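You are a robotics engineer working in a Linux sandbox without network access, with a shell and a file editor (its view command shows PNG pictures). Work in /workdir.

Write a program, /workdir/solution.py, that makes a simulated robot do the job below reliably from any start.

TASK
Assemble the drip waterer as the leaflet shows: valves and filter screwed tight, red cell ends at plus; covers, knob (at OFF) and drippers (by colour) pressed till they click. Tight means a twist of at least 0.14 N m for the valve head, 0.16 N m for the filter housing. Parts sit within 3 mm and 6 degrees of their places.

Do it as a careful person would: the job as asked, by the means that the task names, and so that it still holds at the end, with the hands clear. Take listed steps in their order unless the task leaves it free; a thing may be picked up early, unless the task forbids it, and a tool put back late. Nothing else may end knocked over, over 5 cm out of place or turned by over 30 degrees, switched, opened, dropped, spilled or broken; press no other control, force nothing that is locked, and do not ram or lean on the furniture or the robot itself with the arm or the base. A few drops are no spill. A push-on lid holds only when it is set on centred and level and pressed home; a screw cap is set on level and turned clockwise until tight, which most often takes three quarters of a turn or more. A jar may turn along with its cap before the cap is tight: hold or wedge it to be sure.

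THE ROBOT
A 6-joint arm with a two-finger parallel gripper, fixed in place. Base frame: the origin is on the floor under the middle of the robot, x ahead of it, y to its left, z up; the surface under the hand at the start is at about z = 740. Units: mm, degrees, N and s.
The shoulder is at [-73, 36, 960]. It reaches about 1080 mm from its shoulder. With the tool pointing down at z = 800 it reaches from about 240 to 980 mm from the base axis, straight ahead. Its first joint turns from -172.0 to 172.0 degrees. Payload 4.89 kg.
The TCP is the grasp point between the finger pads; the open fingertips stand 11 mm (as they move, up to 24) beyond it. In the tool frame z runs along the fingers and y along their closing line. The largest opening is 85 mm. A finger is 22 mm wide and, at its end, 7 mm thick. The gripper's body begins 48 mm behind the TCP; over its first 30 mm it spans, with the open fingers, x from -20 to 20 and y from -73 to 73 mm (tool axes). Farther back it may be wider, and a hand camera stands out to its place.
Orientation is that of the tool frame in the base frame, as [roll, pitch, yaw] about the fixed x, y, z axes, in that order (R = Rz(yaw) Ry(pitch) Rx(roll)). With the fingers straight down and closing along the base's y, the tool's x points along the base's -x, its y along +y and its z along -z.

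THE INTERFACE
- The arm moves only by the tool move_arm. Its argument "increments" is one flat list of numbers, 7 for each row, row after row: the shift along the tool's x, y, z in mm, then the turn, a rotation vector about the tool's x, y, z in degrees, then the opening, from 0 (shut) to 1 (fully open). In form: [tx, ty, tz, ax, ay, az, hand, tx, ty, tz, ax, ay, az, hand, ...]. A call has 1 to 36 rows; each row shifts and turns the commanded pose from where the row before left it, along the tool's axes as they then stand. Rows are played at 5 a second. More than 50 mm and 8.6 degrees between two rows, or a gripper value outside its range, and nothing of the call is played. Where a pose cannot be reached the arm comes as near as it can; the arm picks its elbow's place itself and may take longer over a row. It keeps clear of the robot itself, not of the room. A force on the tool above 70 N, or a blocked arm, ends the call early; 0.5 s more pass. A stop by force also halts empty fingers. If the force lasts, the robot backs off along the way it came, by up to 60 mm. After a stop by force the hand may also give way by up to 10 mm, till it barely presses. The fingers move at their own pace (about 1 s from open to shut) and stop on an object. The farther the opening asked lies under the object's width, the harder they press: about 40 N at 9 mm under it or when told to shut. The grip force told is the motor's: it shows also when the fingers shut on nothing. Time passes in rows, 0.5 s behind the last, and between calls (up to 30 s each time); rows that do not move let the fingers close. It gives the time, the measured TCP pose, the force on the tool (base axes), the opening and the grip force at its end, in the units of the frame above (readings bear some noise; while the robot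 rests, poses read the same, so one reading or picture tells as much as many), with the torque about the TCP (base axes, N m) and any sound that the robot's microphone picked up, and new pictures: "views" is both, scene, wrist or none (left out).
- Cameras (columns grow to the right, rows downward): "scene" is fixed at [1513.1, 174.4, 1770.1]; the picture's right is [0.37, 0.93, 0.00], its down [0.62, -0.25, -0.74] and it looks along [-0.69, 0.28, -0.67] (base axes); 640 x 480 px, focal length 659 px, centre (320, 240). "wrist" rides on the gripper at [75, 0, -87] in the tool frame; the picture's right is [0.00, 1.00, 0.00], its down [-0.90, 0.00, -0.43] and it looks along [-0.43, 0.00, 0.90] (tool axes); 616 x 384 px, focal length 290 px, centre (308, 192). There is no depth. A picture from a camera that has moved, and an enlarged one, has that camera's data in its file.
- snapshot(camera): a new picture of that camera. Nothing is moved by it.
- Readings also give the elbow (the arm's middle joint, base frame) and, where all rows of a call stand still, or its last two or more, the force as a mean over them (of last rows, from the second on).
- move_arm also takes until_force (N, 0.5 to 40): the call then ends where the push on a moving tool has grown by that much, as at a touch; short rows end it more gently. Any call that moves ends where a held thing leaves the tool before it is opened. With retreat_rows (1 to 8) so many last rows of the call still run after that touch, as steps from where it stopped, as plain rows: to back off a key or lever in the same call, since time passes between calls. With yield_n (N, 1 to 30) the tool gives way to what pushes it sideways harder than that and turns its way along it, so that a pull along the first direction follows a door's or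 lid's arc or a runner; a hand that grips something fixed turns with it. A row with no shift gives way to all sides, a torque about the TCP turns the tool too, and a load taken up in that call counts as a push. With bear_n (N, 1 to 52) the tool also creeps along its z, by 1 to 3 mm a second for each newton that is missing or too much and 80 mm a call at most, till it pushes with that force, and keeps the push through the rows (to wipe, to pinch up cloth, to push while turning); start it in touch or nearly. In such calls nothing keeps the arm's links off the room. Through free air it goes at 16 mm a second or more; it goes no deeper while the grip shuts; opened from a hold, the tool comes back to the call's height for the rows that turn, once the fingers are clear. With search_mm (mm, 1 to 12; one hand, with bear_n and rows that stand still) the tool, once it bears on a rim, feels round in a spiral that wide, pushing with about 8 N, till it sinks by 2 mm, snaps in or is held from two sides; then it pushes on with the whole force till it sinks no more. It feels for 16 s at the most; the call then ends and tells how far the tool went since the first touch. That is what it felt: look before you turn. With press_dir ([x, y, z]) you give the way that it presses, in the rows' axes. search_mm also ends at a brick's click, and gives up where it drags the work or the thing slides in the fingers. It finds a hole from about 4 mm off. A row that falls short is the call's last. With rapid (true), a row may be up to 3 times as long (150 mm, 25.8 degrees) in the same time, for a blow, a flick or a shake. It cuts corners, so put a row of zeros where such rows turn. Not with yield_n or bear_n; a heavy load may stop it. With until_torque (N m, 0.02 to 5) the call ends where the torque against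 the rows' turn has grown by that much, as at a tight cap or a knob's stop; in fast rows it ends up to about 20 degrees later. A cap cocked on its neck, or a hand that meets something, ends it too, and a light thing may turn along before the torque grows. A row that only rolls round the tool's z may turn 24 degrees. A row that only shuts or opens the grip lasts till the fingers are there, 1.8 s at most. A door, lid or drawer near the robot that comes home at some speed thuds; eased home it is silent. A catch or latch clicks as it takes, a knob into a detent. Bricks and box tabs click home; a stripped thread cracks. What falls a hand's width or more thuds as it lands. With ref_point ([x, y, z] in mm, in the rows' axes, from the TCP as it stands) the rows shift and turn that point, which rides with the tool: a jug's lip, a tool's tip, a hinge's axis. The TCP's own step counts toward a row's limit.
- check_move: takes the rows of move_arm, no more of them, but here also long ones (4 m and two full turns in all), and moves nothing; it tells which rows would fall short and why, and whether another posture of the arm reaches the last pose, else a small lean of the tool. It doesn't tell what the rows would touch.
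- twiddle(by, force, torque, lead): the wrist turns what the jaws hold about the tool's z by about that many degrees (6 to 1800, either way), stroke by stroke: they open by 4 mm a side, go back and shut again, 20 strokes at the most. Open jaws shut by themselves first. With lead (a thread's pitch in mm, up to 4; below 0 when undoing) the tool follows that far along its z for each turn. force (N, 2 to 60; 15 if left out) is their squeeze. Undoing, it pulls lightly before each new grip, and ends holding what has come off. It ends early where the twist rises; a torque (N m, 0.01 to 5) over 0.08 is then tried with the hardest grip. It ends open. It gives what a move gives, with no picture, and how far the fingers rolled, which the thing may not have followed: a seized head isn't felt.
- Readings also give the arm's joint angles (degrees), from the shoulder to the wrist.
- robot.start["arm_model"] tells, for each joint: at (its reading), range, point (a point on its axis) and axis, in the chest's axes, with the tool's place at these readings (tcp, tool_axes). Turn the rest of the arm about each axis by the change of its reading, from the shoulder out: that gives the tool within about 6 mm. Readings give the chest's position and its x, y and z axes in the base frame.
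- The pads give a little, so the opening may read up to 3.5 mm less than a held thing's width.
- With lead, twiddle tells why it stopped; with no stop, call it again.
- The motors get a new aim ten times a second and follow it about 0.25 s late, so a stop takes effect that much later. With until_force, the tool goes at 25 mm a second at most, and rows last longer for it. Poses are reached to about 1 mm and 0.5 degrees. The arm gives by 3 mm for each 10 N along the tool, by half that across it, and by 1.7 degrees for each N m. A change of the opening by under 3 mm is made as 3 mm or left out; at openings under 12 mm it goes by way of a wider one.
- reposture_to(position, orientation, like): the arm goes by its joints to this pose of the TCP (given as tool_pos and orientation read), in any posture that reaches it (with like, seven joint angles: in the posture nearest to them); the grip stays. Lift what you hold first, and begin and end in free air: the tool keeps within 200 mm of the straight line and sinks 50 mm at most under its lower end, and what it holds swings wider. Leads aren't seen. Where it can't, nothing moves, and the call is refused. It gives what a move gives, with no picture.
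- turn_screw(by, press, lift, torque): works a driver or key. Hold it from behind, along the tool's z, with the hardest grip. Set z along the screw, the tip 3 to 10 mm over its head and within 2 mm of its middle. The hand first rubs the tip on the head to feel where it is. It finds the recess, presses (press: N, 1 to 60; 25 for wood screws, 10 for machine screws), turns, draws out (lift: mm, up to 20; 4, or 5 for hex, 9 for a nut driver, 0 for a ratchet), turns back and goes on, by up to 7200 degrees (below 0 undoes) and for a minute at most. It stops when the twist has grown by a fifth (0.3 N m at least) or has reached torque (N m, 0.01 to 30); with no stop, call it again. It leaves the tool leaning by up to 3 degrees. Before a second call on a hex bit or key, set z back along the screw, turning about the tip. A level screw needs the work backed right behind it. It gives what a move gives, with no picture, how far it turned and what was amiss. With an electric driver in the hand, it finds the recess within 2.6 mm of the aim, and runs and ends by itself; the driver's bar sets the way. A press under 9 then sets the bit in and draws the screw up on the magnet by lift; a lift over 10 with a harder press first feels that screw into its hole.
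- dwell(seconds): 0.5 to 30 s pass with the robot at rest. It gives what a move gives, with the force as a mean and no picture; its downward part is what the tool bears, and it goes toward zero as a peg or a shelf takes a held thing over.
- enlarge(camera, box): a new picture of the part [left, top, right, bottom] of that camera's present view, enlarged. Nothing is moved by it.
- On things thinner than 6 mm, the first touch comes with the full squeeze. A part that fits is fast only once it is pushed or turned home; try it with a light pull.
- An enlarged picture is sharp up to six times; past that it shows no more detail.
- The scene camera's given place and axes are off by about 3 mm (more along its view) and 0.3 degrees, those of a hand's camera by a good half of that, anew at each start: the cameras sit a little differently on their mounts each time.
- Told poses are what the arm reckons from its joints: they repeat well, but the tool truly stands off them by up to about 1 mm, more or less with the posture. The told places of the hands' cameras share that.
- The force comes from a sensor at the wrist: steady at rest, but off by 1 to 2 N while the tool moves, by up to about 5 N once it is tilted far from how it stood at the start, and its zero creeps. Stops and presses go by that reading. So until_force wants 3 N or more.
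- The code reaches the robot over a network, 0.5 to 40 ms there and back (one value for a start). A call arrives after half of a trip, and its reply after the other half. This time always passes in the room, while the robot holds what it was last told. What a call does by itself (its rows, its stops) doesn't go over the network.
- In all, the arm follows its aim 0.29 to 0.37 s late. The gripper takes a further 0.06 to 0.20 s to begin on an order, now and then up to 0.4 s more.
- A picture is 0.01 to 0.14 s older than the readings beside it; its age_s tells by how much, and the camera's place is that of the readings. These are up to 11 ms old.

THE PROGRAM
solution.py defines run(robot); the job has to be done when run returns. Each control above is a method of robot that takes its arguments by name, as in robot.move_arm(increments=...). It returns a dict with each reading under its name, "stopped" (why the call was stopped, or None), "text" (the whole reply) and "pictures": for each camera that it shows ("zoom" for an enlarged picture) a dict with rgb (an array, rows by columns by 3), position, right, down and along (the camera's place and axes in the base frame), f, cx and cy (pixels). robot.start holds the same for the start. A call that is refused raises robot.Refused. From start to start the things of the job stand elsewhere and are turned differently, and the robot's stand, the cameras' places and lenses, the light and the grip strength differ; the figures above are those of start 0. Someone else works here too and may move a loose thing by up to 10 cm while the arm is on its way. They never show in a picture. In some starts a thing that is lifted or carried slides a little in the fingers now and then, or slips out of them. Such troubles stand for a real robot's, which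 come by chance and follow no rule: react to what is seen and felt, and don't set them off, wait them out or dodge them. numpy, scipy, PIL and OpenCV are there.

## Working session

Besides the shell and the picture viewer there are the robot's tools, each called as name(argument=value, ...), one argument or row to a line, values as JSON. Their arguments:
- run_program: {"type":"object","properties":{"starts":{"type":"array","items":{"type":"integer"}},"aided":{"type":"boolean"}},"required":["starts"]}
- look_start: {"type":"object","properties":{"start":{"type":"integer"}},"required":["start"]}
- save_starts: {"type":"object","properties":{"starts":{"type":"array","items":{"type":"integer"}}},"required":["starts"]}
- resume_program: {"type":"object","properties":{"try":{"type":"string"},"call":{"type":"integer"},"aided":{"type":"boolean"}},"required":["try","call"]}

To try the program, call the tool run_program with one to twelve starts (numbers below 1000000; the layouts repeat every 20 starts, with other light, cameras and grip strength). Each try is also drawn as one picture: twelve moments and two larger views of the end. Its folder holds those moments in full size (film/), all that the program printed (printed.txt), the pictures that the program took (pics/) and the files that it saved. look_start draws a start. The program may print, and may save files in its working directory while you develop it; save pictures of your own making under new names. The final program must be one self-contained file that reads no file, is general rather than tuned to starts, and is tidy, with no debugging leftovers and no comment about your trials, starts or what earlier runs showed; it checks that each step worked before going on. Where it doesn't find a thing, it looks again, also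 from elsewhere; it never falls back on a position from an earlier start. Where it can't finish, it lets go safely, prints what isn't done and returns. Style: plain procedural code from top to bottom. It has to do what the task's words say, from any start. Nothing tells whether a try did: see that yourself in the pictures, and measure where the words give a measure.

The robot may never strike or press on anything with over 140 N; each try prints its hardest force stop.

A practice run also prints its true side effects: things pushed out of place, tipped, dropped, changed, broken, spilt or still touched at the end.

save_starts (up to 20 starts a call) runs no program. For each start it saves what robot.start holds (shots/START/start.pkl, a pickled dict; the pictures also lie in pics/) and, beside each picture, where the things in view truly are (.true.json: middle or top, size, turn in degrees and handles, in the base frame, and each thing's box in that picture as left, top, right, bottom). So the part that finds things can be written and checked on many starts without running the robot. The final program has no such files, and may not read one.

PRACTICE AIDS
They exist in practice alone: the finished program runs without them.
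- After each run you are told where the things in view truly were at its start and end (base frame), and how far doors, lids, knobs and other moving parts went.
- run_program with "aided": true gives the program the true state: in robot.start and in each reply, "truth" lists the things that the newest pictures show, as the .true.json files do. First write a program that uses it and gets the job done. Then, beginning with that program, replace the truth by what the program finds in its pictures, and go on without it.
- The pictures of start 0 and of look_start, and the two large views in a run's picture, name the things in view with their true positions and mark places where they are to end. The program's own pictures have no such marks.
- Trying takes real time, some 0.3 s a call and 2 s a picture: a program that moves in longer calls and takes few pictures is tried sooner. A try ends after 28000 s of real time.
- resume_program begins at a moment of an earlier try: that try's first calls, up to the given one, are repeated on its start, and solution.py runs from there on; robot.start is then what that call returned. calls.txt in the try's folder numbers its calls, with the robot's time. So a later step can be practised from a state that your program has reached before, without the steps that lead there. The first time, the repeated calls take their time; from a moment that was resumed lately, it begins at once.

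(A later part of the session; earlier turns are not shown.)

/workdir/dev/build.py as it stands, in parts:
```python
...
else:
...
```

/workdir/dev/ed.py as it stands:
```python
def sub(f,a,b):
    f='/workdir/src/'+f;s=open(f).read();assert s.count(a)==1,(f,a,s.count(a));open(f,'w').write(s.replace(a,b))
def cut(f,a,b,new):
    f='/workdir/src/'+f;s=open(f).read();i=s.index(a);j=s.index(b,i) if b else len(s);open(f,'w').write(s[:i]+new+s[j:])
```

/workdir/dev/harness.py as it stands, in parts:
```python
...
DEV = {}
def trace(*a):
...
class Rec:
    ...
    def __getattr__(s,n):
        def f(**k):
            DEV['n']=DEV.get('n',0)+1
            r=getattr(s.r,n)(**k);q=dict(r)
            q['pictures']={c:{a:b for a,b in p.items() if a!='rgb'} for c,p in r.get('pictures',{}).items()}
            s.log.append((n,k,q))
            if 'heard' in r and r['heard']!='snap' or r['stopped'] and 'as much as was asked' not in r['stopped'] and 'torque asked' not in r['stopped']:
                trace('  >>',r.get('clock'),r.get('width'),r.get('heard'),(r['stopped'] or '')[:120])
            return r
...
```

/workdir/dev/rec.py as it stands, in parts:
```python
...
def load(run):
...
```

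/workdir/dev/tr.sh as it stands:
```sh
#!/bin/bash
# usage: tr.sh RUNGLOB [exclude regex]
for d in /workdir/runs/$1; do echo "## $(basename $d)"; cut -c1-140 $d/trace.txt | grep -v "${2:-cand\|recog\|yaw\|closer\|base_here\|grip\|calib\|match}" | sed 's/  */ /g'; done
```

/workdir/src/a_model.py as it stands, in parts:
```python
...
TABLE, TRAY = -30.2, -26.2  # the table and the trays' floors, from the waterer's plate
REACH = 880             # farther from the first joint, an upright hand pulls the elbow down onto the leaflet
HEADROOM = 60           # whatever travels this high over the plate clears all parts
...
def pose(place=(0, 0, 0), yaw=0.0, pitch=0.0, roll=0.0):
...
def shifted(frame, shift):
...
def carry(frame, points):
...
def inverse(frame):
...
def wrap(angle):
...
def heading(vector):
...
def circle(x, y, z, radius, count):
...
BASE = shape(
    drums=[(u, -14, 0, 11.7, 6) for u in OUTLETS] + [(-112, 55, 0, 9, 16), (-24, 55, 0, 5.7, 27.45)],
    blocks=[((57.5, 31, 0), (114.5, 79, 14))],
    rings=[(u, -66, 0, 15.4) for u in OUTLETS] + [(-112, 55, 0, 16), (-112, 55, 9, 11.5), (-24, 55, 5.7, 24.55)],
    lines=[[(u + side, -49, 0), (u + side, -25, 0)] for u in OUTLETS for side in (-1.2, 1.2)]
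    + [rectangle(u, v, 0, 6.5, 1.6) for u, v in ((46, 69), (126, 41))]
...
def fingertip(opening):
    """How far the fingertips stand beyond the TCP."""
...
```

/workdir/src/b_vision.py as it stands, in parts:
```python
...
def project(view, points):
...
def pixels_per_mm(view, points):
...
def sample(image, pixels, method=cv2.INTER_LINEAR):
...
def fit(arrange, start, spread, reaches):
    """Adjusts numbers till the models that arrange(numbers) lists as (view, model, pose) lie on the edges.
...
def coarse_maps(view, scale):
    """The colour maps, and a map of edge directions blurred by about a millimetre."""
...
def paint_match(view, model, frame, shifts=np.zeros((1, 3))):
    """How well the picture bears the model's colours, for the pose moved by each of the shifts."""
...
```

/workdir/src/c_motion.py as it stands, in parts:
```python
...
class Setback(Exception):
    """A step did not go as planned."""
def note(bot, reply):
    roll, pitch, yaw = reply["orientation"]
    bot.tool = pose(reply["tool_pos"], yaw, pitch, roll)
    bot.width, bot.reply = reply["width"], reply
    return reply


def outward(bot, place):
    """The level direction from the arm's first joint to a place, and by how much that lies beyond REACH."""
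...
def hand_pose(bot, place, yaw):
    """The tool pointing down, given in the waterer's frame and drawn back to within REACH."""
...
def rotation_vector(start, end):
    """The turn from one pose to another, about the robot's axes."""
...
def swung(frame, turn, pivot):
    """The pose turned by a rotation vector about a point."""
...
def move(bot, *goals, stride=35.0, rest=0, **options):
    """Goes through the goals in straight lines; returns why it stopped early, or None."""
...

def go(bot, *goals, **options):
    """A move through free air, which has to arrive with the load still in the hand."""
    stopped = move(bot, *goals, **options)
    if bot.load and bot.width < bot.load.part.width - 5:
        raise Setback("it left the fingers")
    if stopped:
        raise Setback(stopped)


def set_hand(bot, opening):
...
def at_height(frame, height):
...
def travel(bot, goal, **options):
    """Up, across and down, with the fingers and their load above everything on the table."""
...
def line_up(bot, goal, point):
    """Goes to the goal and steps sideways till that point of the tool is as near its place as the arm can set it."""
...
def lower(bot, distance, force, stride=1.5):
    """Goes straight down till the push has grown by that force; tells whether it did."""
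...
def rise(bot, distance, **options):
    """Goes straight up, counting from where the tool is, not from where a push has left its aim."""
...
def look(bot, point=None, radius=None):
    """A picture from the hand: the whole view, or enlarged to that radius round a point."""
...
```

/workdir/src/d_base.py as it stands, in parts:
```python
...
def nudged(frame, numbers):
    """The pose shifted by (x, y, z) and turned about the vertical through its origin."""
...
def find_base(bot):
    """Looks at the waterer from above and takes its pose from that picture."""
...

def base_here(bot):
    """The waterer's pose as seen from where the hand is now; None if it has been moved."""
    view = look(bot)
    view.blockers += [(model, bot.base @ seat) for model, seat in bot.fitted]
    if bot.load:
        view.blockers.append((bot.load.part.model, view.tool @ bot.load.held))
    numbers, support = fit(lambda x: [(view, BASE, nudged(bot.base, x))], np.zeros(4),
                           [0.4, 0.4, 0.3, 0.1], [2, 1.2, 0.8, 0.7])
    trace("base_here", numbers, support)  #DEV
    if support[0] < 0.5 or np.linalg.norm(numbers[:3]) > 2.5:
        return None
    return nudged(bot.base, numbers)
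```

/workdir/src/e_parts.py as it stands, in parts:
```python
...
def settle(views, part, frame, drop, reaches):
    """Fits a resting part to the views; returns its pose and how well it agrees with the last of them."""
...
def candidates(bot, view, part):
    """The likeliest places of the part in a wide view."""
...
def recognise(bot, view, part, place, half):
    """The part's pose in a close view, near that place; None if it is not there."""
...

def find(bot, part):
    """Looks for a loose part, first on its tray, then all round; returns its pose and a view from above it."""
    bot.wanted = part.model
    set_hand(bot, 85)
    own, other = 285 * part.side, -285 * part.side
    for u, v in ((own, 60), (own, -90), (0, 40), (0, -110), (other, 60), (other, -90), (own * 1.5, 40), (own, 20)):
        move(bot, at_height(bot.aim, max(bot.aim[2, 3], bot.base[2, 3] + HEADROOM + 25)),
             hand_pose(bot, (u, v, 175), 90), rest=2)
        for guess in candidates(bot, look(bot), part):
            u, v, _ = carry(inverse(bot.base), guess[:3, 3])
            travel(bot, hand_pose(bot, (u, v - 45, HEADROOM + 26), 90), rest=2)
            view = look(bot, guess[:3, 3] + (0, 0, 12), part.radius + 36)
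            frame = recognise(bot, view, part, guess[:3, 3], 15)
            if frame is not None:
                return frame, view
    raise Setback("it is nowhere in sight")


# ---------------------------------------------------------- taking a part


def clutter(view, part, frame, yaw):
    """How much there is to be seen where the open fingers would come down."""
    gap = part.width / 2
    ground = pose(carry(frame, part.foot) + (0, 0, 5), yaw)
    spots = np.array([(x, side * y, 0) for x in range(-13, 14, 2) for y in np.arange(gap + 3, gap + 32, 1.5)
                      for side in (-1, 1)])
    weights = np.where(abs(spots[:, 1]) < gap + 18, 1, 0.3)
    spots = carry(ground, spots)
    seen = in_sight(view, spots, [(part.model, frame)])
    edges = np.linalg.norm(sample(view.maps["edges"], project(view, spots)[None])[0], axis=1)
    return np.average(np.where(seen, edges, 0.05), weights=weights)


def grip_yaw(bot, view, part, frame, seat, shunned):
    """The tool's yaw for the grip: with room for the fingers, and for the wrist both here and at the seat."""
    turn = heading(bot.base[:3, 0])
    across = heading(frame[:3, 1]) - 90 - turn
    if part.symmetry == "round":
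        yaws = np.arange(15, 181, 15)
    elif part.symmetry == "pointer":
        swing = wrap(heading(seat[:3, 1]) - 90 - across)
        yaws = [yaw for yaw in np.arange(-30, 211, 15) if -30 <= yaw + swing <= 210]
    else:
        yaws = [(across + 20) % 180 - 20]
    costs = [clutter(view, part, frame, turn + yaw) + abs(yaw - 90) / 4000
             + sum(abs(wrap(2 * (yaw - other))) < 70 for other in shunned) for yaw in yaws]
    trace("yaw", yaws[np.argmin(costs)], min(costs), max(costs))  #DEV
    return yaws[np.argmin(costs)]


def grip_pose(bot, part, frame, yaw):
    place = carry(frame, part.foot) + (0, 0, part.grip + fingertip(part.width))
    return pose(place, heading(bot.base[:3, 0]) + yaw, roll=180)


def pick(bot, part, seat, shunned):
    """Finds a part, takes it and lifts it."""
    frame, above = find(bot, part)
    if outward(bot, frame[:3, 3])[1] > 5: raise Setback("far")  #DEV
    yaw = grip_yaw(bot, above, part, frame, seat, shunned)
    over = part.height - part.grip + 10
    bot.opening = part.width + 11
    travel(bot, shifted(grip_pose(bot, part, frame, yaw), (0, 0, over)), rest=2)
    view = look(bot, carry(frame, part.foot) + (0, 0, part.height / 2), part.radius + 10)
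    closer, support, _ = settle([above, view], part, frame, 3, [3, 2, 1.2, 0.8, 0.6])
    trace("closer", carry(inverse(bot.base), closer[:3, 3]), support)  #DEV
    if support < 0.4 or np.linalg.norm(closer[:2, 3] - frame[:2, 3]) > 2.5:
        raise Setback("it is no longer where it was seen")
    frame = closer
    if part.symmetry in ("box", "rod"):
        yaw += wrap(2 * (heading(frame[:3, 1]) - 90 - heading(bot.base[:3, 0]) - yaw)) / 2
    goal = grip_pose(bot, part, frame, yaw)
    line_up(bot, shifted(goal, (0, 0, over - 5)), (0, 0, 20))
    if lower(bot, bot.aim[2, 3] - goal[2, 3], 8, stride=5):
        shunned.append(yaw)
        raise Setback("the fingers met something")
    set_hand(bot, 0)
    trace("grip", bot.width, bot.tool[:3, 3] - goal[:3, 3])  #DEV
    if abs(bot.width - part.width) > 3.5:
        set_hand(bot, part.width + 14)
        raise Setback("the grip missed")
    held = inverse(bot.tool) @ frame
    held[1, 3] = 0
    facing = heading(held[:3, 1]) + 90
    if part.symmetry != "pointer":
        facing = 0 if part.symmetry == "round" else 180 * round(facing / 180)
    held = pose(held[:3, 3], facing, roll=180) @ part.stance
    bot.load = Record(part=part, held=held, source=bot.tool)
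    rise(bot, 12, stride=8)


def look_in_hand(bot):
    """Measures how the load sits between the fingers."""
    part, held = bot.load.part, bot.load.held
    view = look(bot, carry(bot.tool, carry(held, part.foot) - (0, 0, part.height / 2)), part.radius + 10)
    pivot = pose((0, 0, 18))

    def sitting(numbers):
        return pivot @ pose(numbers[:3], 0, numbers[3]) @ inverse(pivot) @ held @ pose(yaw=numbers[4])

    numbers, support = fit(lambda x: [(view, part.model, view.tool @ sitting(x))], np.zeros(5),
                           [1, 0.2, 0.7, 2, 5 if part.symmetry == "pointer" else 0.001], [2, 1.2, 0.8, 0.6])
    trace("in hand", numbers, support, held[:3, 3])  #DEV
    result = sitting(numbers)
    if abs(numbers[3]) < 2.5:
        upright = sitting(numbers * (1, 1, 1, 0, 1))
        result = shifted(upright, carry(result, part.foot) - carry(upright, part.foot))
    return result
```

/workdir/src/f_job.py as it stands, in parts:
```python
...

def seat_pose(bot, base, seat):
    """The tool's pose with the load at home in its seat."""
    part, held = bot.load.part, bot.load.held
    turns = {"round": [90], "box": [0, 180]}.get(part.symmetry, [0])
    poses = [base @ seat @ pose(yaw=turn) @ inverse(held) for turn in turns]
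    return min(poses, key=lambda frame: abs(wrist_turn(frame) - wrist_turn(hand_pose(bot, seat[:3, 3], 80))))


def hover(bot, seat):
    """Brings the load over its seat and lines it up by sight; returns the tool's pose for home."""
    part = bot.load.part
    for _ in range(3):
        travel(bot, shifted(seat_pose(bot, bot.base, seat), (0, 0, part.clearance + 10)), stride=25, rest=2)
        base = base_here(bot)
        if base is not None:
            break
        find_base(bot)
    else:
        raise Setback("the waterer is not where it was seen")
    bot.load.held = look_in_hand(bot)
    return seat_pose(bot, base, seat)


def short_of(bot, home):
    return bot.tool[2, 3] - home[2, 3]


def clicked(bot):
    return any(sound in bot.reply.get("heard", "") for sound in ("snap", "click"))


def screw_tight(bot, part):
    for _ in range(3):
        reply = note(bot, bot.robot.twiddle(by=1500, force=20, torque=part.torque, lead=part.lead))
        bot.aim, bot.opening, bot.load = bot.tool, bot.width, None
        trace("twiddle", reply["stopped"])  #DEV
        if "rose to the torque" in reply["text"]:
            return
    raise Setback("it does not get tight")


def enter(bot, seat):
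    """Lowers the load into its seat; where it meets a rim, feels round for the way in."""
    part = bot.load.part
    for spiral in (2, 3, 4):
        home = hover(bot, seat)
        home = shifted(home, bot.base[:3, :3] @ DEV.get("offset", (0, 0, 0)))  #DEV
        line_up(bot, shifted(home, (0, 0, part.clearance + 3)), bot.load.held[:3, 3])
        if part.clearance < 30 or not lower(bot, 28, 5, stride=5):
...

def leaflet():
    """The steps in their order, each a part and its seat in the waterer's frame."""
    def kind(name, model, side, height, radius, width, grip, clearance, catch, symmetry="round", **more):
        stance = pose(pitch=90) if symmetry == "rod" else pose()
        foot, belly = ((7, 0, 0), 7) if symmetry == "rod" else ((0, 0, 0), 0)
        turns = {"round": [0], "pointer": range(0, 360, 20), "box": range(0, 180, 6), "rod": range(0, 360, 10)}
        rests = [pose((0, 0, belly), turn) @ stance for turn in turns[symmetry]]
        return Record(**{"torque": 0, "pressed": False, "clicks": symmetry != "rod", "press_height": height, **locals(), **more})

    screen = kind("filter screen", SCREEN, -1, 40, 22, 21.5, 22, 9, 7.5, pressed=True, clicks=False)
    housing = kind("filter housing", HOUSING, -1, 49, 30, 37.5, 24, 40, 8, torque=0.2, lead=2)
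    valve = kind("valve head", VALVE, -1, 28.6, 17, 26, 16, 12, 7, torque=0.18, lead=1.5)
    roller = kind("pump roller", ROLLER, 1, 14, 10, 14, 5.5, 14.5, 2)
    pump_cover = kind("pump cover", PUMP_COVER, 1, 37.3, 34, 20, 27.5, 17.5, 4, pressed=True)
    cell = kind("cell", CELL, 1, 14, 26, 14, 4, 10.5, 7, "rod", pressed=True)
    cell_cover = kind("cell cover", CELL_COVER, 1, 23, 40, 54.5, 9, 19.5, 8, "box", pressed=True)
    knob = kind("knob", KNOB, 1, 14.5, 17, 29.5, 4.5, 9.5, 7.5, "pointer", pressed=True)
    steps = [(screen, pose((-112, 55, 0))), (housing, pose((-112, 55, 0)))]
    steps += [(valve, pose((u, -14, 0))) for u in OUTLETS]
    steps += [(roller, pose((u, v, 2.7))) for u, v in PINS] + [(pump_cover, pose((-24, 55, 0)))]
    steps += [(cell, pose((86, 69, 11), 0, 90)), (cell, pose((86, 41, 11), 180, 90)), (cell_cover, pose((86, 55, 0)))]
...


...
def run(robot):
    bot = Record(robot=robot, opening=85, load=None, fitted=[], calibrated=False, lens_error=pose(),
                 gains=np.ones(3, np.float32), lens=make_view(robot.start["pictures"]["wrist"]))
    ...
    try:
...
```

```bash
cd /workdir; grep -v 'cand\|recog\|yaw\|calib\|closer\|grip\|base_here' runs/016_start21/trace.txt | sed 's/  */ /g' | cut -c1-420
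```

```text
0 == filter screen 29.5
15 in hand [ 0.63 0.38 0.08 -0.46 -0. ] [0.87] [-0.48 0. 46.56]
18 touch 8.49 [-0.83 -0.07 8.49] False
19 >> 56.6 21.2 None stopped in row 1: it sank and bears again, or is held from two sides; the commanded pose is now the measured one
19 felt 0.59 [-1.35 1.04 0.59] 56.6 [1.8 0.3 0.3] 0]] / stopped in row 1: it sank and bears again, or is held from two sides; the commanded pose is now the measured one
20 press 12 -0.61 False
21 press 22 -0.61 False
28 top press 5 0.2 False
29 top press 25 0.1 False
32 seated [ 0.17 -0.15 0.53 0. ] [0.81] [0.6]
32 == filter housing 76.5
46 in hand [-0.3 0.06 0.02 0.61 0. ] [0.57] [ 0.21 0. 46.64]
49 touch 6.61 [ 0.16 -0.24 6.61] False
50 twiddle None
51 twiddle the twist at the wrist rose to the torque asked for
51 screwed 2.61
55 seated [ 0.12 0.08 -1.35 -0. ] [0.71] [1.]
55 == pump roller 210.9
69 in hand [-0.34 0.21 -0.07 0.1 0. ] [0.95] [ 0.01 0. 30.94]
75 touch 15.14 [-0.1 -0.68 15.14] False
76 >> 243.3 13.3 None stopped in row 1: it sank and bears again, or is held from two sides; the commanded pose is now the measured one
76 felt -0.06 [-0.83 1.43 -0.06] 243.3 [-0.5 -0.2 1.6] 0]] / stopped in row 1: it sank and bears again, or is held from two sides; the commanded pose is now the measured one
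80 seated [-0.12 0.12 0.5 -0. ] [0.94] [1.]
80 == pump cover 247.3
94 in hand [ 0.26 0.31 -0.28 -0.28 -0. ] [0.83] [-0.08 0. 51.95]
97 touch 5.57 [-0.51 -0.07 5.57] False
98 >> 283.4 20.0 None stopped in row 1: it sank and bears again, or is held from two sides; the commanded pose is now the measured one
98 felt 0.97 [-0.65 0.89 0.97] 283.4 [ 0.2 -1.8 2.5] 001, 1.0]] / stopped in row 1: it sank and bears again, or is held from two sides; the commanded pose is now the measured one
99 press 12 0.97 False
100 press 22 -0.63 True
105 seated [ 0.1 -0.06 -0.56 0. ] [0.89] [0.93]
105 == cell 293.6
119 in hand [-0.69 0.19 -0.19 -0.12 -0. ] [0.89] [-0.21 0. 22.33]
121 touch 9.6 [ 0.5 -0.12 9.61] False
122 >> 325.9 14.0 None stopped in row 1: it sank and bears again, or is held from two sides; the commanded pose is now the measured one
122 felt 0.0 [-1.08 0.89 0.01] 325.9 [ 0.5 -0.1 0.7] 0]] / stopped in row 1: it sank and bears again, or is held from two sides; the commanded pose is now the measured one
123 press 12 -0.5 False
124 press 22 -0.5 False
131 top press 5 -0.0 False
132 top press 25 -0.0 False
135 seated [-0.04 0.03 -0.84 0.07] [0.86] [0.66]
135 == cell cover 348.1
150 in hand [ 0.01 0.39 -0.11 -1.31 0. ] [0.96] [ 0.81 0. 29.83]
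152 touch 13.93 [-0.16 -0.79 13.93] False
153 >> 381.4 54.9 None stopped in row 1: it sank and bears again, or is held from two sides; the commanded pose is now the measured one
153 felt 1.03 [-1.03 0.99 1.03] 381.4 [ 0.7 -0.5 2.2] 0]] / stopped in row 1: it sank and bears again, or is held from two sides; the commanded pose is now the measured one
154 press 12 1.03 False
155 press 22 -0.17 True
160 seated [ 0.09 0.2 0.31 -0.19] [1.] [0.23]
160 == red dripper 391.3
175 in hand [-0.33 0.31 -0.04 -0.36 0. ] [0.81] [ 0.14 0. 30.16]
177 touch 8.06 [-0.67 0.14 8.06] False
178 >> 416.3 20.0 None stopped in row 1: it sank and bears again, or is held from two sides; the commanded pose is now the measured one
178 felt 0.76 [-1.18 0.13 0.76] 416.3 [ 0.7 -0.1 1.9] 0]] / stopped in row 1: it sank and bears again, or is held from two sides; the commanded pose is now the measured one
179 press 12 0.76 False
180 press 22 0.76 False
188 top press 5 2.5 False
189 top press 25 1.6 True
192 seated [-0.01 0.03 0.56 0. ] [0.98] [1.]
192 == knob 436.9
206 in hand [-0.21 0.33 -0.25 0.03 -0.56] [0.85] [ 0.36 0. 28.37]
208 touch 9.14 [-0.27 -0.09 9.14] False
209 >> 469.4 29.2 None stopped in row 1: it sank and bears again, or is held from two sides; the commanded pose is now the measured one
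209 felt 1.24 [-1.68 1.65 1.24] 469.4 [0.7 0. 2.4] 0]] / stopped in row 1: it sank and bears again, or is held from two sides; the commanded pose is now the measured one
210 press 12 1.24 False
211 press 22 1.14 False
218 top press 5 2.0 False
219 top press 25 0.9 True
222 seated [-0.06 -0. -0.15 1. ] [0.93] [0.84]
```

```bash
cd /workdir && python3 - <<'E'
import sys,glob,json,pickle,numpy as np
sys.path.insert(0,'dev')
for run in ('016_start21','015_start24','015_start25'):
    st,log,_=pickle.load(open(f'runs/{run}/rec.pkl','rb'))
    for i,(n,k,r) in enumerate(log):
        if n=='twiddle': print(run,i+1,r['clock'],{a:b for a,b in r.items() if a not in('text','pictures','clock','orientation','joint angles','elbow','chest position','chest axes','contact_force','finger_force','stopped')})
for s in range(20):
    T={}
    for f in glob.glob(f'shots/{s}/pics/*.true.json')+glob.glob(f'shots/{s}/*.true.json'):
        d=json.load(open(f))
        for t in (d if isinstance(d,list) else d.get('things',d.get('truth'))):
            c=t.get('centre') or t.get('middle');T[t['name'],tuple(np.round(c[:2]))]=(c,t.get('yaw'))
    st=pickle.load(open(f'shots/{s}/start.pkl','rb'));sh=np.add(st['chest position'],st['arm_model']['point'][0])
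    far=sorted(((np.hypot(*(np.array(c[:2])-sh[:2])),n[0],c[2],y) for n,(c,y) in T.items()),reverse=True)[:2]
    b=[(np.round(c[:2]),round(y)) for n,(c,y) in T.items() if 'base' in n[0]]
    print(s,np.round(sh),b,[(round(a),n,round(z),round(y)) for a,n,z,y in far])
E
```

```text
016_start21 50 167.0 {'tool_pos': [589.8, 340.9, 819.8], 'mean force': [0.63, 0.56, 0.52], 'moment': [-0.09, 0.07, -0.01], 'width': 54.9, 'fingers rolled': 1070.0, 'strokes': 7}
016_start21 51 206.7 {'tool_pos': [590.2, 340.9, 818.7], 'mean force': [-0.12, 0.44, 0.64], 'moment': [-0.05, -0.01, 0.01], 'width': 54.9, 'fingers rolled': 305.0, 'strokes': 4}
015_start24 221 334.9 {'tool_pos': [580.7, 389.6, 817.5], 'mean force': [0.19, 0.27, 0.5], 'moment': [-0.03, 0.03, 0.02], 'width': 54.7, 'fingers rolled': 1026.0, 'strokes': 8}
015_start24 242 434.6 {'tool_pos': [624.6, 442.6, 810.8], 'mean force': [-0.29, 0.11, -0.11], 'moment': [0.02, -0.05, 0.01], 'width': 38.4, 'fingers rolled': 1026.0, 'strokes': 8}
015_start24 267 540.5 {'tool_pos': [582.0, 472.9, 811.6], 'mean force': [-0.13, 0.5, 0.41], 'moment': [-0.07, -0.04, 0.01], 'width': 38.4, 'fingers rolled': 1026.0, 'strokes': 8}
015_start24 293 646.7 {'tool_pos': [540.1, 502.8, 811.6], 'mean force': [-0.17, 0.39, 0.45], 'moment': [-0.06, 0.0, 0.03], 'width': 38.4, 'fingers rolled': 1016.0, 'strokes': 8}
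015_start24 316 751.6 {'tool_pos': [497.3, 533.0, 811.9], 'mean force': [-0.25, 0.33, -0.18], 'moment': [-0.05, -0.02, 0.02], 'width': 38.4, 'fingers rolled': 1016.0, 'strokes': 8}
015_start25 81 180.3 {'tool_pos': [505.7, 309.2, 818.9], 'mean force': [0.08, -0.01, -0.06], 'moment': [0.03, 0.0, 0.0], 'width': 56.9, 'fingers rolled': 1024.0, 'strokes': 8}
015_start25 102 281.9 {'tool_pos': [555.7, 355.2, 807.5], 'mean force': [0.41, 0.32, -0.02], 'moment': [-0.05, 0.06, -0.01], 'width': 37.9, 'fingers rolled': 1024.0, 'strokes': 8}
015_start25 123 386.5 {'tool_pos': [517.5, 390.5, 809.3], 'mean force': [0.84, 0.27, -0.17], 'moment': [-0.07, 0.1, 0.0], 'width': 38.4, 'fingers rolled': 1014.0, 'strokes': 8}
0 [ 60.   0. 960.] [(array([598., 500.]), 128)] [(869, 'dripper', 755, 135), (864, 'waterer cell', 751, 135)]
1 [ 60.   0. 960.] [(array([552., 457.]), 134)] [(821, 'dripper', 755, 135), (815, 'dripper', 755, 135)]
2 [ 60.   0. 960.] [(array([544., 517.]), 140)] [(922, 'waterer cell', 747, 119), (814, 'dripper', 755, 139)]
3 [ 60.   0. 960.] [(array([508., 549.]), 134)] [(847, 'waterer cell', 751, 135), (801, 'waterer cell', 751, 135)]
4 [ 60.   0. 960.] [(array([521., 496.]), 145)] [(830, 'waterer cell', 751, 135), (807, 'dripper', 755, 135)]
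5 [ 60.   0. 960.] [(array([461., 423.]), 137)] [(805, 'waterer cell', 747, -57), (710, 'dripper', 755, 135)]
6 [ 60.  -0. 960.] [(array([591., 355.]), 142)] [(825, 'dripper', 755, 135), (811, 'dripper', 755, 135)]
7 [ 60.  -0. 960.] [(array([599., 490.]), 133)] [(935, 'waterer cell', 747, 45), (869, 'dripper', 755, 135)]
8 [ 60.  -0. 960.] [(array([460., 413.]), 139)] [(736, 'waterer cell', 751, 135), (710, 'dripper', 755, 135)]
9 [ 60.  -0. 960.] [(array([552., 404.]), 136)] [(805, 'dripper', 755, 135), (797, 'dripper', 755, 135)]
10 [ 60.   0. 960.] [(array([540., 364.]), 136)] [(793, 'waterer cell', 747, -49), (756, 'dripper', 755, 135)]
11 [ 60.  -0. 960.] [(array([521., 503.]), 139)] [(831, 'waterer cell', 751, 135), (807, 'dripper', 755, 135)]
12 [ 60.   0. 960.] [(array([624., 395.]), 140)] [(866, 'dripper', 755, 135), (856, 'dripper', 755, 135)]
13 [ 60.  -0. 960.] [(array([529., 430.]), 143)] [(773, 'dripper', 755, 135), (771, 'dripper', 755, 135)]
14 [ 60.   0. 960.] [(array([463., 438.]), 139)] [(736, 'waterer cell', 751, 135), (710, 'dripper', 755, 135)]
15 [ 60.   0. 960.] [(array([520., 348.]), 131)] [(778, 'waterer cell', 747, 133), (756, 'dripper', 755, 136)]
16 [ 60.   0. 960.] [(array([526., 416.]), 140)] [(773, 'dripper', 755, 135), (772, 'dripper', 755, 135)]
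17 [ 60.   0. 960.] [(array([527., 495.]), 140)] [(830, 'waterer cell', 751, 135), (807, 'dripper', 755, 135)]
18 [ 60.  -0. 960.] [(array([525., 362.]), 139)] [(756, 'dripper', 755, 135), (745, 'dripper', 755, 135)]
19 [ 60.   0. 960.] [(array([547., 433.]), 132)] [(773, 'dripper', 755, 135), (772, 'dripper', 755, 135)]
```

```bash
cd /workdir && python3 - <<'E'
exec(open('dev/ed.py').read())
sub('c_motion.py','''    bot.width, bot.reply = reply["width"], reply
''','''    bot.width, bot.reply = reply["width"], reply
    bot.clicked |= any(sound in reply.get("heard", "") for sound in ("snap", "click"))
''')
cut('d_base.py','def base_here(bot):',None,'''def track_base(bot):
    """Renews the waterer's pose by a picture from where the hand is; tells whether it was still there."""
    view = look(bot)
    view.blockers += [(model, bot.base @ seat) for model, seat in bot.fitted]
    if bot.load:
        view.blockers.append((bot.load.part.model, view.tool @ bot.load.held))
    numbers, support = fit(lambda x: [(view, BASE, nudged(bot.base, x))], np.zeros(4),
                           [1, 1, 0.05, 0.3], [3, 2, 1.2, 0.8, 0.7])
    trace("base_here", numbers, support)  #DEV
    if support[0] < 0.6:
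        return False
    bot.base = nudged(bot.base, numbers * (1, 1, 0, 1))
    return True
''')
cut('e_parts.py','def find(bot, part):','# ---------------------------------------------------------- taking','''def find(bot, part):
    """Looks for a loose part: where it was last, on its tray, then all round. Returns its pose and a view of it."""
    bot.wanted = part.model
    set_hand(bot, 85)
    own, other = 285 * part.side, -285 * part.side
    stations = [(own, 60), (own, -90), (0, 40), (0, -110), (other, 60), (other, -90), (own * 1.5, 40), (own, 20)]
    if bot.last_seen is not None:
        stations.insert(0, carry(inverse(bot.base), bot.last_seen)[:2])
    for u, v in stations:
        move(bot, at_height(bot.aim, max(bot.aim[2, 3], bot.base[2, 3] + HEADROOM + 25)),
             hand_pose(bot, (u, v, 175), 90), rest=2)
        for guess in candidates(bot, look(bot), part):
            u, v, _ = carry(inverse(bot.base), guess[:3, 3])
            travel(bot, hand_pose(bot, (u, v - 45, HEADROOM + 26), 90), rest=2)
            view = look(bot, guess[:3, 3] + (0, 0, 12), part.radius + 36)
            frame = recognise(bot, view, part, guess[:3, 3], 15)
            if frame is not None:
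                return frame, view
    raise Setback("it is nowhere in sight")


def clear_spot(bot):
    """A bare place on the table in front of the waterer."""
    travel(bot, hand_pose(bot, (0, -150, 130), 90), rest=2)
    view = look(bot)
    spots = carry(bot.base, [(u, -145, TABLE) for u in (0, -40, 40, -80, 80, -120, 120)])
    edges = coarse_maps(view, pixels_per_mm(view, spots[0]))["edges"]
    disc = np.vstack([circle(0, 0, 0, radius, 2 * radius) for radius in range(4, 41, 3)])
    busy = (np.linalg.norm(sample(edges, project(view, spots[:, None] + disc)), axis=2) > 0.3).mean(1)
    trace("clear", busy)  #DEV
    return spots[np.argmin(busy + 0.003 * np.arange(len(spots)))]


''')
cut('e_parts.py','def grip_pose(','def look_in_hand','''def grip_pose(bot, part, frame, yaw):
    """The tool's pose for the grip. Beyond REACH it leans outward, which keeps the elbow up."""
    foot = carry(frame, part.foot)
    goal = pose(foot + (0, 0, part.grip + fingertip(part.width)), heading(bot.base[:3, 0]) + yaw, roll=180)
    way, excess = outward(bot, foot)
    if excess < 5:
        return goal
    along = carry(swung(pose(), 0.3 * excess * np.cross(way, (0, 0, 1)), np.zeros(3)), (0, 0, -1))
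    across = np.cross(along, frame[:3, 2])
    across *= np.sign(across @ goal[:3, 1]) / np.linalg.norm(across)
    leaning = pose()
    leaning[:3, :3] = np.column_stack([np.cross(across, along), across, along])
    return swung(goal, rotation_vector(goal, leaning), foot + (0, 0, part.grip + 3))


def grip(bot, part, frame, above, yaw):
    """Takes a part that was seen from above, and lifts it."""
    over = part.height - part.grip + 10
    bot.opening = part.width + 11
    travel(bot, shifted(grip_pose(bot, part, frame, yaw), (0, 0, over + 5 * (outward(bot, frame[:3, 3])[1] > 5))), rest=2)
    view = look(bot, carry(frame, part.foot) + (0, 0, part.height / 2), part.radius + 10)
    closer, support, _ = settle([above, view], part, frame, 3, [3, 2, 1.2, 0.8, 0.6])
    trace("closer", carry(inverse(bot.base), closer[:3, 3]), support)  #DEV
    if support < 0.4 or np.linalg.norm(closer[:2, 3] - frame[:2, 3]) > 2.5:
        raise Setback("it is no longer where it was seen")
    frame = closer
    if part.symmetry in ("box", "rod"):
        yaw += wrap(2 * (heading(frame[:3, 1]) - 90 - heading(bot.base[:3, 0]) - yaw)) / 2
    goal = grip_pose(bot, part, frame, yaw)
    line_up(bot, shifted(goal, (0, 0, over - 5)), (0, 0, 20))
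    if lower(bot, bot.aim[2, 3] - goal[2, 3], 5, stride=3):
        trace("met", bot.tool[2, 3] - goal[2, 3])  #DEV
        if goal[2, 2] < -0.999 or bot.tool[2, 3] > goal[2, 3] + 4:
            bot.shunned.append(yaw)
            raise Setback("the fingers met something")
        rise(bot, 0.5)
    set_hand(bot, 0)
    trace("grip", bot.width, bot.tool[:3, 3] - goal[:3, 3], bot.reply["elbow"])  #DEV
    if abs(bot.width - part.width) > 3.5:
        set_hand(bot, part.width + 14)
        raise Setback("the grip missed")
    bot.load = Record(part=part, held=inverse(bot.tool) @ frame, source=bot.tool)
    rise(bot, 12, stride=8)


def put_down(bot, goal):
    """Sets the load down, with the tool at about that pose, and lets go."""
    part = bot.load.part
    travel(bot, shifted(goal, (0, 0, 10)), stride=25)
    lower(bot, 18, 3, stride=2)
    bot.last_seen, bot.load = carry(bot.tool, bot.load.held[:3, 3]), None
    rise(bot, 0)
    set_hand(bot, part.width + 11)
    rise(bot, part.height + 10, stride=15)


def pick(bot, part, seat):
    """Finds a part and takes it with the hand upright; one that lies too far off is brought nearer first."""
    frame, above = find(bot, part)
    way, excess = outward(bot, frame[:3, 3])
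    if excess >= 5:
        spot = clear_spot(bot)
        inward = wrap(heading(-way) - heading(bot.base[:3, 0]))
        grip(bot, part, frame, above, grip_yaw(bot, above, part, frame, seat) if part.symmetry == "rod" else inward)
        put_down(bot, shifted(bot.load.source, spot - carry(bot.load.source @ bot.load.held, part.foot)))
        frame, above = find(bot, part)
    grip(bot, part, frame, above, grip_yaw(bot, above, part, frame, seat))
    held = bot.load.held
    facing = heading(held[:3, 1]) + 90
    if part.symmetry != "pointer":
        facing = 0 if part.symmetry == "round" else 180 * round(facing / 180)
    bot.load.held = pose(held[:3, 3] * (1, 0, 1), facing, roll=180) @ part.stance


''')
sub('e_parts.py','def grip_yaw(bot, view, part, frame, seat, shunned):','def grip_yaw(bot, view, part, frame, seat):')
sub('e_parts.py','for other in shunned)','for other in bot.shunned)')
cut('f_job.py','def hover(','def leaflet','''def hover(bot, seat):
    """Brings the load over its seat and lines it up by sight; returns the tool's pose for home."""
    part = bot.load.part
    for _ in range(3):
        travel(bot, shifted(seat_pose(bot, seat), (0, 0, part.clearance + 10)), stride=25, rest=2)
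        if track_base(bot):
            bot.load.held = look_in_hand(bot)
            return seat_pose(bot, seat)
        find_base(bot)
    raise Setback("the waterer is not where it was seen")


def short_of(bot, home):
    return bot.tool[2, 3] - home[2, 3]


def enter(bot, seat):
    """Lowers the load into its seat; where it meets a rim, feels round for the way in."""
    part = bot.load.part
    for spiral in (2, 3, 4):
        home = hover(bot, seat)
        home = shifted(home, bot.base[:3, :3] @ DEV.get("offset", (0, 0, 0)))  #DEV
        line_up(bot, shifted(home, (0, 0, part.clearance + 3)), bot.load.held[:3, 3])
        if part.clearance < 30 or not lower(bot, 28, 5, stride=5):
            lower(bot, short_of(bot, home) + 3, 4)
        trace("touch", short_of(bot, home), bot.base[:3, :3].T @ (carry(bot.tool, bot.load.held[:3, 3]) - carry(home, bot.load.held[:3, 3])), bot.clicked)  #DEV
        if short_of(bot, home) > part.catch:
            move(bot, rest=1, bear_n=9, search_mm=spiral)
            trace("felt", short_of(bot, home), bot.base[:3, :3].T @ (carry(bot.tool, bot.load.held[:3, 3]) - carry(home, bot.load.held[:3, 3])), bot.clicked, bot.reply["stopped"][18:50])  #DEV
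        check_load(bot)
        if short_of(bot, home) < part.catch:
            return home
    raise Setback("it does not go in")


def set_in(bot, seat):
    """Sets the load into its seat and pushes it in as far as the grip allows."""
    part = bot.load.part
    home = enter(bot, seat)
    bot.load = None
    bot.fitted.append((part.model, seat))
    if part.torque:
        return
    for force in (12, 22):
        if part.pressed and not bot.clicked:
            lower(bot, 15, force, stride=1)
            trace("press", force, short_of(bot, home), bot.clicked)  #DEV
    rise(bot, 0)
    set_hand(bot, part.width + 8)
    rise(bot, part.height - part.grip + 14, stride=15)


def screw_tight(bot, part, seat):
    """Turns a part that sits on its thread till the twist has risen to the part's torque."""
    if bot.width > part.width + 4 or abs(bot.width - part.width) > 4:
        goal = grip_pose(bot, part, shifted(bot.base @ seat, (0, 0, 2)), 90)
        bot.opening = part.width + 11
        travel(bot, shifted(goal, (0, 0, part.height - part.grip + 10)))
        if lower(bot, short_of(bot, goal), 5, stride=3):
            raise Setback("the fingers met something")
    for _ in range(3):
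        reply = note(bot, bot.robot.twiddle(by=1500, force=20, torque=part.torque, lead=part.lead))
        bot.aim, bot.opening = bot.tool, bot.width
        trace("twiddle", reply["stopped"], reply["fingers rolled"], reply["strokes"])  #DEV
        if "rose to the torque" in reply["text"]:
            rise(bot, part.height - part.grip + 14, stride=15)
            return
    raise Setback("it does not get tight")


def press_home(bot, part, seat):
    """Presses on the top of a part with the fingertips, harder and harder till it is home."""
    top = carry(seat, part.foot) + (0, 0, part.press_height)
    goal = hand_pose(bot, top + (0, 0, fingertip(0)), 90)
    travel(bot, shifted(goal, (0, 0, 22)))
    set_hand(bot, 8 if part.press_height < part.height else 0)
    line_up(bot, shifted(goal, (0, 0, 18)), (0, 0, 24))
    lower(bot, 24, 5, stride=3)
    for force in (25, 40, 52):
        if not bot.clicked and (part.clicks or force < 40 or short_of(bot, goal) > 1):
            if force > 40:
                move(bot, rest=12, bear_n=force)
            else:
                lower(bot, 24, force, stride=1)
            trace("top press", force, short_of(bot, goal), bot.clicked)  #DEV
    gap = short_of(bot, goal)
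    rise(bot, 25)
    if not bot.clicked and gap > 1.8:
        raise Setback("it does not go home")


def is_seated(bot, part, seat):
    """Whether a picture shows the part at home; in doubt it looks from other sides, too."""
    bot.opening = part.width + 14
    for yaw in (None, 60, 120):
        if yaw is None:
            go(bot, bot.aim, rest=4)
        else:
            travel(bot, hand_pose(bot, seat[:3, 3] * (1, 1, 0) + (0, 0, HEADROOM + 30), yaw), rest=2)
        track_base(bot)
        frame = bot.base @ seat
        view = look(bot, carry(frame, part.foot) + (0, 0, part.height / 2), part.radius + 12)
        numbers, support = fit(lambda x: [(view, part.model, nudged(frame, x))], np.zeros(4), [0.2, 0.2, 4, 5],
                               [3, 2, 1.2, 0.8, 0.6])
        trace("seated", numbers, support, paint_match(view, part.model, nudged(frame, numbers)))  #DEV
        if support[0] > 0.5 and abs(numbers[2]) < 2.5 and abs(numbers[3]) < 5:
            return True
    return False


def let_go(bot):
    """Puts a load back where it came from and lifts the hand clear."""
    if bot.load:
        try:
            check_load(bot)
            put_down(bot, bot.load.source)
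        except Setback:
            set_hand(bot, max(bot.width + 11, bot.opening))
    bot.load = None
    move(bot, at_height(bot.aim, max(bot.aim[2, 3], bot.base[2, 3] + HEADROOM + 25)))


def install(bot, part, seat):
    """One step of the leaflet; tells whether it is done."""
    bot.shunned, bot.last_seen, count = [], None, len(bot.fitted)
    for _ in range(4):
        try:
            if len(bot.fitted) == count:
                pick(bot, part, seat)
                bot.clicked = False
                set_in(bot, seat)
            if part.torque:
                screw_tight(bot, part, seat)
            elif part.pressed and not bot.clicked:
                press_home(bot, part, seat)
            if is_seated(bot, part, seat):
                return True
            print(f"{part.name}: it does not look seated")
        except Setback as trouble:
            print(f"{part.name}: {trouble}")
            trace("TROUBLE", str(trouble))  #DEV
            let_go(bot)
    return False


''')
sub('f_job.py','def seat_pose(bot, base, seat):','def seat_pose(bot, seat):')
sub('f_job.py','poses = [base @ seat','poses = [bot.base @ seat')
sub('f_job.py','calibrated=False,','calibrated=False, clicked=False,')
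sub('f_job.py','bot.width > part.width + 4 or abs(bot.width - part.width) > 4','abs(bot.width - part.width) > 4')
sub('c_motion.py','''def go(bot, *goals, **options):
    """A move through free air, which has to arrive with the load still in the hand."""
    stopped = move(bot, *goals, **options)
    if bot.load and bot.width < bot.load.part.width - 5:
        raise Setback("it left the fingers")
''','''def check_load(bot):
    if bot.load and bot.width < bot.load.part.width - 5:
        bot.last_seen, bot.load = bot.tool[:3, 3], None
        raise Setback("it left the fingers")


def go(bot, *goals, **options):
    """A move through free air, which has to arrive with the load still in the hand."""
    stopped = move(bot, *goals, **options)
    check_load(bot)
''')
E
sed -i "s/ and 'torque asked' not in r\['stopped'\]:/ and 'torque asked' not in r['stopped'] and 'it sank' not in r['stopped']:/" dev/harness.py
python3 dev/build.py "{'only':[10,11]}"
```

```text
(no output)
```

run_program(
  starts=[22,27],
  aided=true,
)

```text
start 22: the program ran to its end; ended at 173 s after 99 calls; force stops 0; side effects: none; picture: runs/017_start22/film.png
truly, at the start (base frame, mm): waterer base middle [544.0, 517.0, 764.0], turned 140.0 degrees; filter screen middle [727.0, 199.0, 764.0], turned 139.0 degrees; pump roller middle [373.0, 648.0, 751.0], turned 135.0 degrees; pump roller middle [337.0, 684.0, 751.0], turned 135.0 degrees; pump roller middle [302.0, 719.0, 751.0], turned 135.0 degrees; waterer cell middle [409.0, 853.0, 747.0], turned 119.0 degrees; waterer cell middle [396.0, 707.0, 751.0], turned 135.0 degrees; valve head middle [671.0, 333.0, 758.0], turned 139.0 degrees; dripper middle [763.0, 339.0, 755.0], turned 139.0 degrees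; valve head middle [720.0, 290.0, 758.0], turned 139.0 degrees; dripper middle [753.0, 427.0, 755.0], turned 139.0 degrees; valve head middle [769.0, 248.0, 758.0], turned 139.0 degrees; dripper middle [812.0, 297.0, 755.0], turned 139.0 degrees; valve head middle [629.0, 284.0, 758.0], turned 139.0 degrees; dripper middle [714.0, 382.0, 755.0], turned 139.0 degrees; filter housing middle [678.0, 241.0, 768.0], turned 139.0 degrees
truly, at the end (base frame, mm): waterer base middle [544.0, 517.0, 764.0], turned 140.0 degrees; filter screen middle [727.0, 199.0, 764.0], turned 139.0 degrees; pump roller middle [372.0, 647.0, 751.0], turned 135.0 degrees; pump roller middle [337.0, 683.0, 751.0], turned 135.0 degrees; pump roller middle [301.0, 718.0, 751.0], turned 135.0 degrees; waterer cell middle [452.0, 545.0, 781.0], turned -40.0 degrees; waterer cell middle [434.0, 523.0, 781.0], turned 140.0 degrees; valve head middle [671.0, 333.0, 758.0], turned 139.0 degrees; dripper middle [763.0, 339.0, 755.0], turned 139.0 degrees; valve head middle [720.0, 290.0, 758.0], turned 139.0 degrees; dripper middle [753.0, 427.0, 755.0], turned 139.0 degrees; valve head middle [769.0, 248.0, 758.0], turned 139.0 degrees; dripper middle [812.0, 297.0, 755.0], turned 139.0 degrees; valve head middle [629.0, 284.0, 758.0], turned 139.0 degrees; dripper middle [714.0, 382.0, 755.0], turned 139.0 degrees; filter housing middle [678.0, 241.0, 768.0], turned 139.0 degrees
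The waterer is assembled.

start 27: the program ran to its end; ended at 215 s after 124 calls; force stops 0; side effects: none; picture: runs/017_start27/film.png
truly, at the start (base frame, mm): waterer base middle [599.0, 490.0, 764.0], turned 133.0 degrees; filter screen middle [781.0, 187.0, 764.0], turned 135.0 degrees; pump roller middle [443.0, 648.0, 751.0], turned 135.0 degrees; pump roller middle [408.0, 684.0, 751.0], turned 135.0 degrees; pump roller middle [373.0, 719.0, 751.0], turned 135.0 degrees; waterer cell middle [515.0, 817.0, 747.0], turned 45.0 degrees; waterer cell middle [467.0, 707.0, 751.0], turned 135.0 degrees; valve head middle [735.0, 325.0, 758.0], turned 135.0 degrees; dripper middle [827.0, 325.0, 755.0], turned 135.0 degrees; valve head middle [781.0, 279.0, 758.0], turned 135.0 degrees; dripper middle [824.0, 414.0, 755.0], turned 135.0 degrees; valve head middle [827.0, 233.0, 758.0], turned 135.0 degrees; dripper middle [873.0, 279.0, 755.0], turned 135.0 degrees; valve head middle [689.0, 279.0, 758.0], turned 135.0 degrees; dripper middle [781.0, 371.0, 755.0], turned 135.0 degrees; filter housing middle [735.0, 233.0, 768.0], turned 135.0 degrees
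truly, at the end (base frame, mm): waterer base middle [599.0, 490.0, 764.0], turned 133.0 degrees; filter screen middle [781.0, 187.0, 764.0], turned 135.0 degrees; pump roller middle [443.0, 648.0, 751.0], turned 135.0 degrees; pump roller middle [408.0, 684.0, 751.0], turned 135.0 degrees; pump roller middle [373.0, 719.0, 751.0], turned 135.0 degrees; waterer cell middle [510.0, 528.0, 781.0], turned -47.0 degrees; waterer cell middle [490.0, 509.0, 781.0], turned 133.0 degrees; valve head middle [735.0, 325.0, 758.0], turned 135.0 degrees; dripper middle [827.0, 325.0, 755.0], turned 135.0 degrees; valve head middle [781.0, 279.0, 758.0], turned 135.0 degrees; dripper middle [824.0, 414.0, 755.0], turned 135.0 degrees; valve head middle [827.0, 233.0, 758.0], turned 135.0 degrees; dripper middle [873.0, 279.0, 755.0], turned 135.0 degrees; valve head middle [689.0, 279.0, 758.0], turned 135.0 degrees; dripper middle [781.0, 371.0, 755.0], turned 135.0 degrees; filter housing middle [735.0, 233.0, 768.0], turned 135.0 degrees
cell: it is no longer where it was seen
The waterer is assembled.
```

```bash
cd /workdir; dev/tr.sh '017*' 'calib\|match\|base_here\|yaw'
```

```text
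## 017_start22
16 == cell 26.9
19 candidates [234. -48. -22. 0.68 0.81] [ 318. -163. -21. 0.57 0.54] [145. -93. -21. 0. 0.] [ 124. -117. -21. 
21 recognise [234.36 -47.13 -20.76] 0.89 0.71
23 closer [234.25 -47.16 -19.58] 0.97
26 grip 14.0 [ 0.09 -0.03 0.28] [ 249.1 279.2 1219. ]
30 in hand [ 0.02 -0.03 0.32 0.1 0. ] [0.92] [ 0.09 0. 22.18]
32 touch 4.8 [ 0. -0.35 4.8 ] False
33 press 12 -0.7 False
34 press 22 -0.7 False
42 top press 25 0.1 False
46 seated [ 0.04 0.01 -0.26 0.12] [0.92] [0.72]
46 == cell 78.5
49 candidates [ 318. -163. -21. 0.66 0.54] [105. 55. 7. 0.19 0.44] [147. -99. -21. 0. 0.] [ 140. -134. -21. 
51 recognise [ 318.5 -164.75 -21.95] 0.74 0.64
53 clear [0. 0. 0. 0. 0. 0. 0.]
55 closer [ 318.93 -166.23 -24.3 ] 0.99
57 met 1.01
59 grip 14.3 [-0.16 -0.16 1.01] [ 257.1 338. 1125.9]
68 candidates [ -1. -145. -26. 0.91 0.49] [-146. -334. -21. 0. 0.] [-139. -301. -21. 0. 0.] [-166. -314. -21. 
70 recognise [ -0.94 -144.41 -23.51] 0.92 0.6
72 closer [ -0.82 -144.19 -23.59] 0.98
76 grip 14.0 [-0.23 -0.26 -0.51] [ 352.1 241. 1153.1]
80 in hand [-0.01 -0.02 0.26 0.16 0. ] [0.96] [ 0.11 0. 21.39]
84 touch 4.95 [ 0.42 -0.01 4.95] False
85 press 12 1.55 False
86 press 22 -0.85 False
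94 top press 25 -0.0 False
98 seated [-0.11 0.1 0.28 -0.27] [0.77] [0.76]
## 017_start27
16 == cell 27.9
19 candidates [247. -53. -22. 0.79 0.89] [ 294. -159. -22. 0.8 0.49] [ 297. -168. -21. 0.37 0.52] [ 66.
21 recognise [246.45 -51.1 -20.77] 0.88 0.6
23 closer [246.35 -51.15 -19.57] 0.94
26 grip 13.9 [-0.28 0.18 0.47] [ 280. 278.9 1193.1]
30 in hand [-0.51 0.15 0.24 -0.08 0. ] [0.94] [-0.33 0. 22.37]
32 touch 5.2 [ 0.05 -0.23 5.2 ] False
33 press 12 1.8 False
34 press 22 -0.7 False
42 top press 25 -0.2 False
46 seated [-0. 0.04 -0.25 0.22] [0.92] [0.64]
46 == cell 81.2
49 candidates [ 293. -158. -22. 0.8 0.48] [ 295. -190. -22. 0.44 0.48] [ 297. -168. -21. 0.32 0.52] 
51 recognise [ 292.96 -160.09 -22.9 ] 0.82 0.69
53 clear [0. 0. 0. 0. 0. 0. 0.]
55 closer [ 292.98 -159.89 -22.25] 0.79
58 grip 13.9 [0.27 0.2 0.22] [ 295.9 312.9 1124. ]
67 candidates [ 0. -146. -25. 0.87 0.58] [-181. -372. -21. 0. 0.] [-164. -377. -21. 0. 0.] [ 133. -308. -21. 
69 recognise [ 0.04 -145.87 -23.07] 0.87 0.6
71 closer [ -0.02 -146.42 -24.77] 0.03
71 TROUBLE it is no longer where it was seen
75 candidates [ -59. -222. -24. 0.92 0.63] [-180. -371. -21. 0. 0.] [-164. -373. -21. 0. 0.] [-167. -385. -21. 
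77 recognise [ -58.71 -221.32 -23.29] 0.99 0.78
79 clear [0. 0. 0. 0. 0. 0. 0.]
81 closer [ -58.77 -220.94 -22.6 ] 0.88
85 grip 14.5 [ 0.24 -0.6 0.92] [ 397.9 204.1 1118. ]
94 candidates [ -0. -145. -25. 0.81 0.56] [-182. -370. -21. 0. 0.] [-168. -381. -21. 0. 0.] [ 147. -342. -21. 
96 recognise [ 0.06 -144.09 -22.63] 0.81 0.55
98 closer [ -0.15 -144.68 -23.44] 0.9
102 grip 13.9 [ 0.14 0.03 -0.06] [ 380.9 223. 1128. ]
106 in hand [-0.47 0.03 0.02 0.25 0. ] [0.93] [ 0.22 0. 21.84]
108 touch 4.74 [ 0.16 -0.21 4.74] False
109 press 12 -0.56 False
110 press 22 -0.56 False
119 top press 25 -0.2 False
123 seated [-0.05 0.04 0.28 -0.08] [0.59] [0.76]
```

save_starts(
  starts=[900,901,902,903,904,905,906,907,908,909,910,911,912,913,914,915,916,917,918,919],
)

```text
shots/900: start.pkl, pics/000_scene.true.json, pics/000_wrist.true.json
shots/901: start.pkl, pics/000_scene.true.json, pics/000_wrist.true.json
shots/902: start.pkl, pics/000_scene.true.json, pics/000_wrist.true.json
shots/903: start.pkl, pics/000_scene.true.json, pics/000_wrist.true.json
shots/904: start.pkl, pics/000_scene.true.json, pics/000_wrist.true.json
shots/905: start.pkl, pics/000_scene.true.json, pics/000_wrist.true.json
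shots/906: start.pkl, pics/000_scene.true.json, pics/000_wrist.true.json
shots/907: start.pkl, pics/000_scene.true.json, pics/000_wrist.true.json
shots/908: start.pkl, pics/000_scene.true.json, pics/000_wrist.true.json
shots/909: start.pkl, pics/000_scene.true.json, pics/000_wrist.true.json
shots/910: start.pkl, pics/000_scene.true.json, pics/000_wrist.true.json
shots/911: start.pkl, pics/000_scene.true.json, pics/000_wrist.true.json
shots/912: start.pkl, pics/000_scene.true.json, pics/000_wrist.true.json
shots/913: start.pkl, pics/000_scene.true.json, pics/000_wrist.true.json
shots/914: start.pkl, pics/000_scene.true.json, pics/000_wrist.true.json
shots/915: start.pkl, pics/000_scene.true.json, pics/000_wrist.true.json
shots/916: start.pkl, pics/000_scene.true.json, pics/000_wrist.true.json
shots/917: start.pkl, pics/000_scene.true.json, pics/000_wrist.true.json
shots/918: start.pkl, pics/000_scene.true.json, pics/000_wrist.true.json
shots/919: start.pkl, pics/000_scene.true.json, pics/000_wrist.true.json
```

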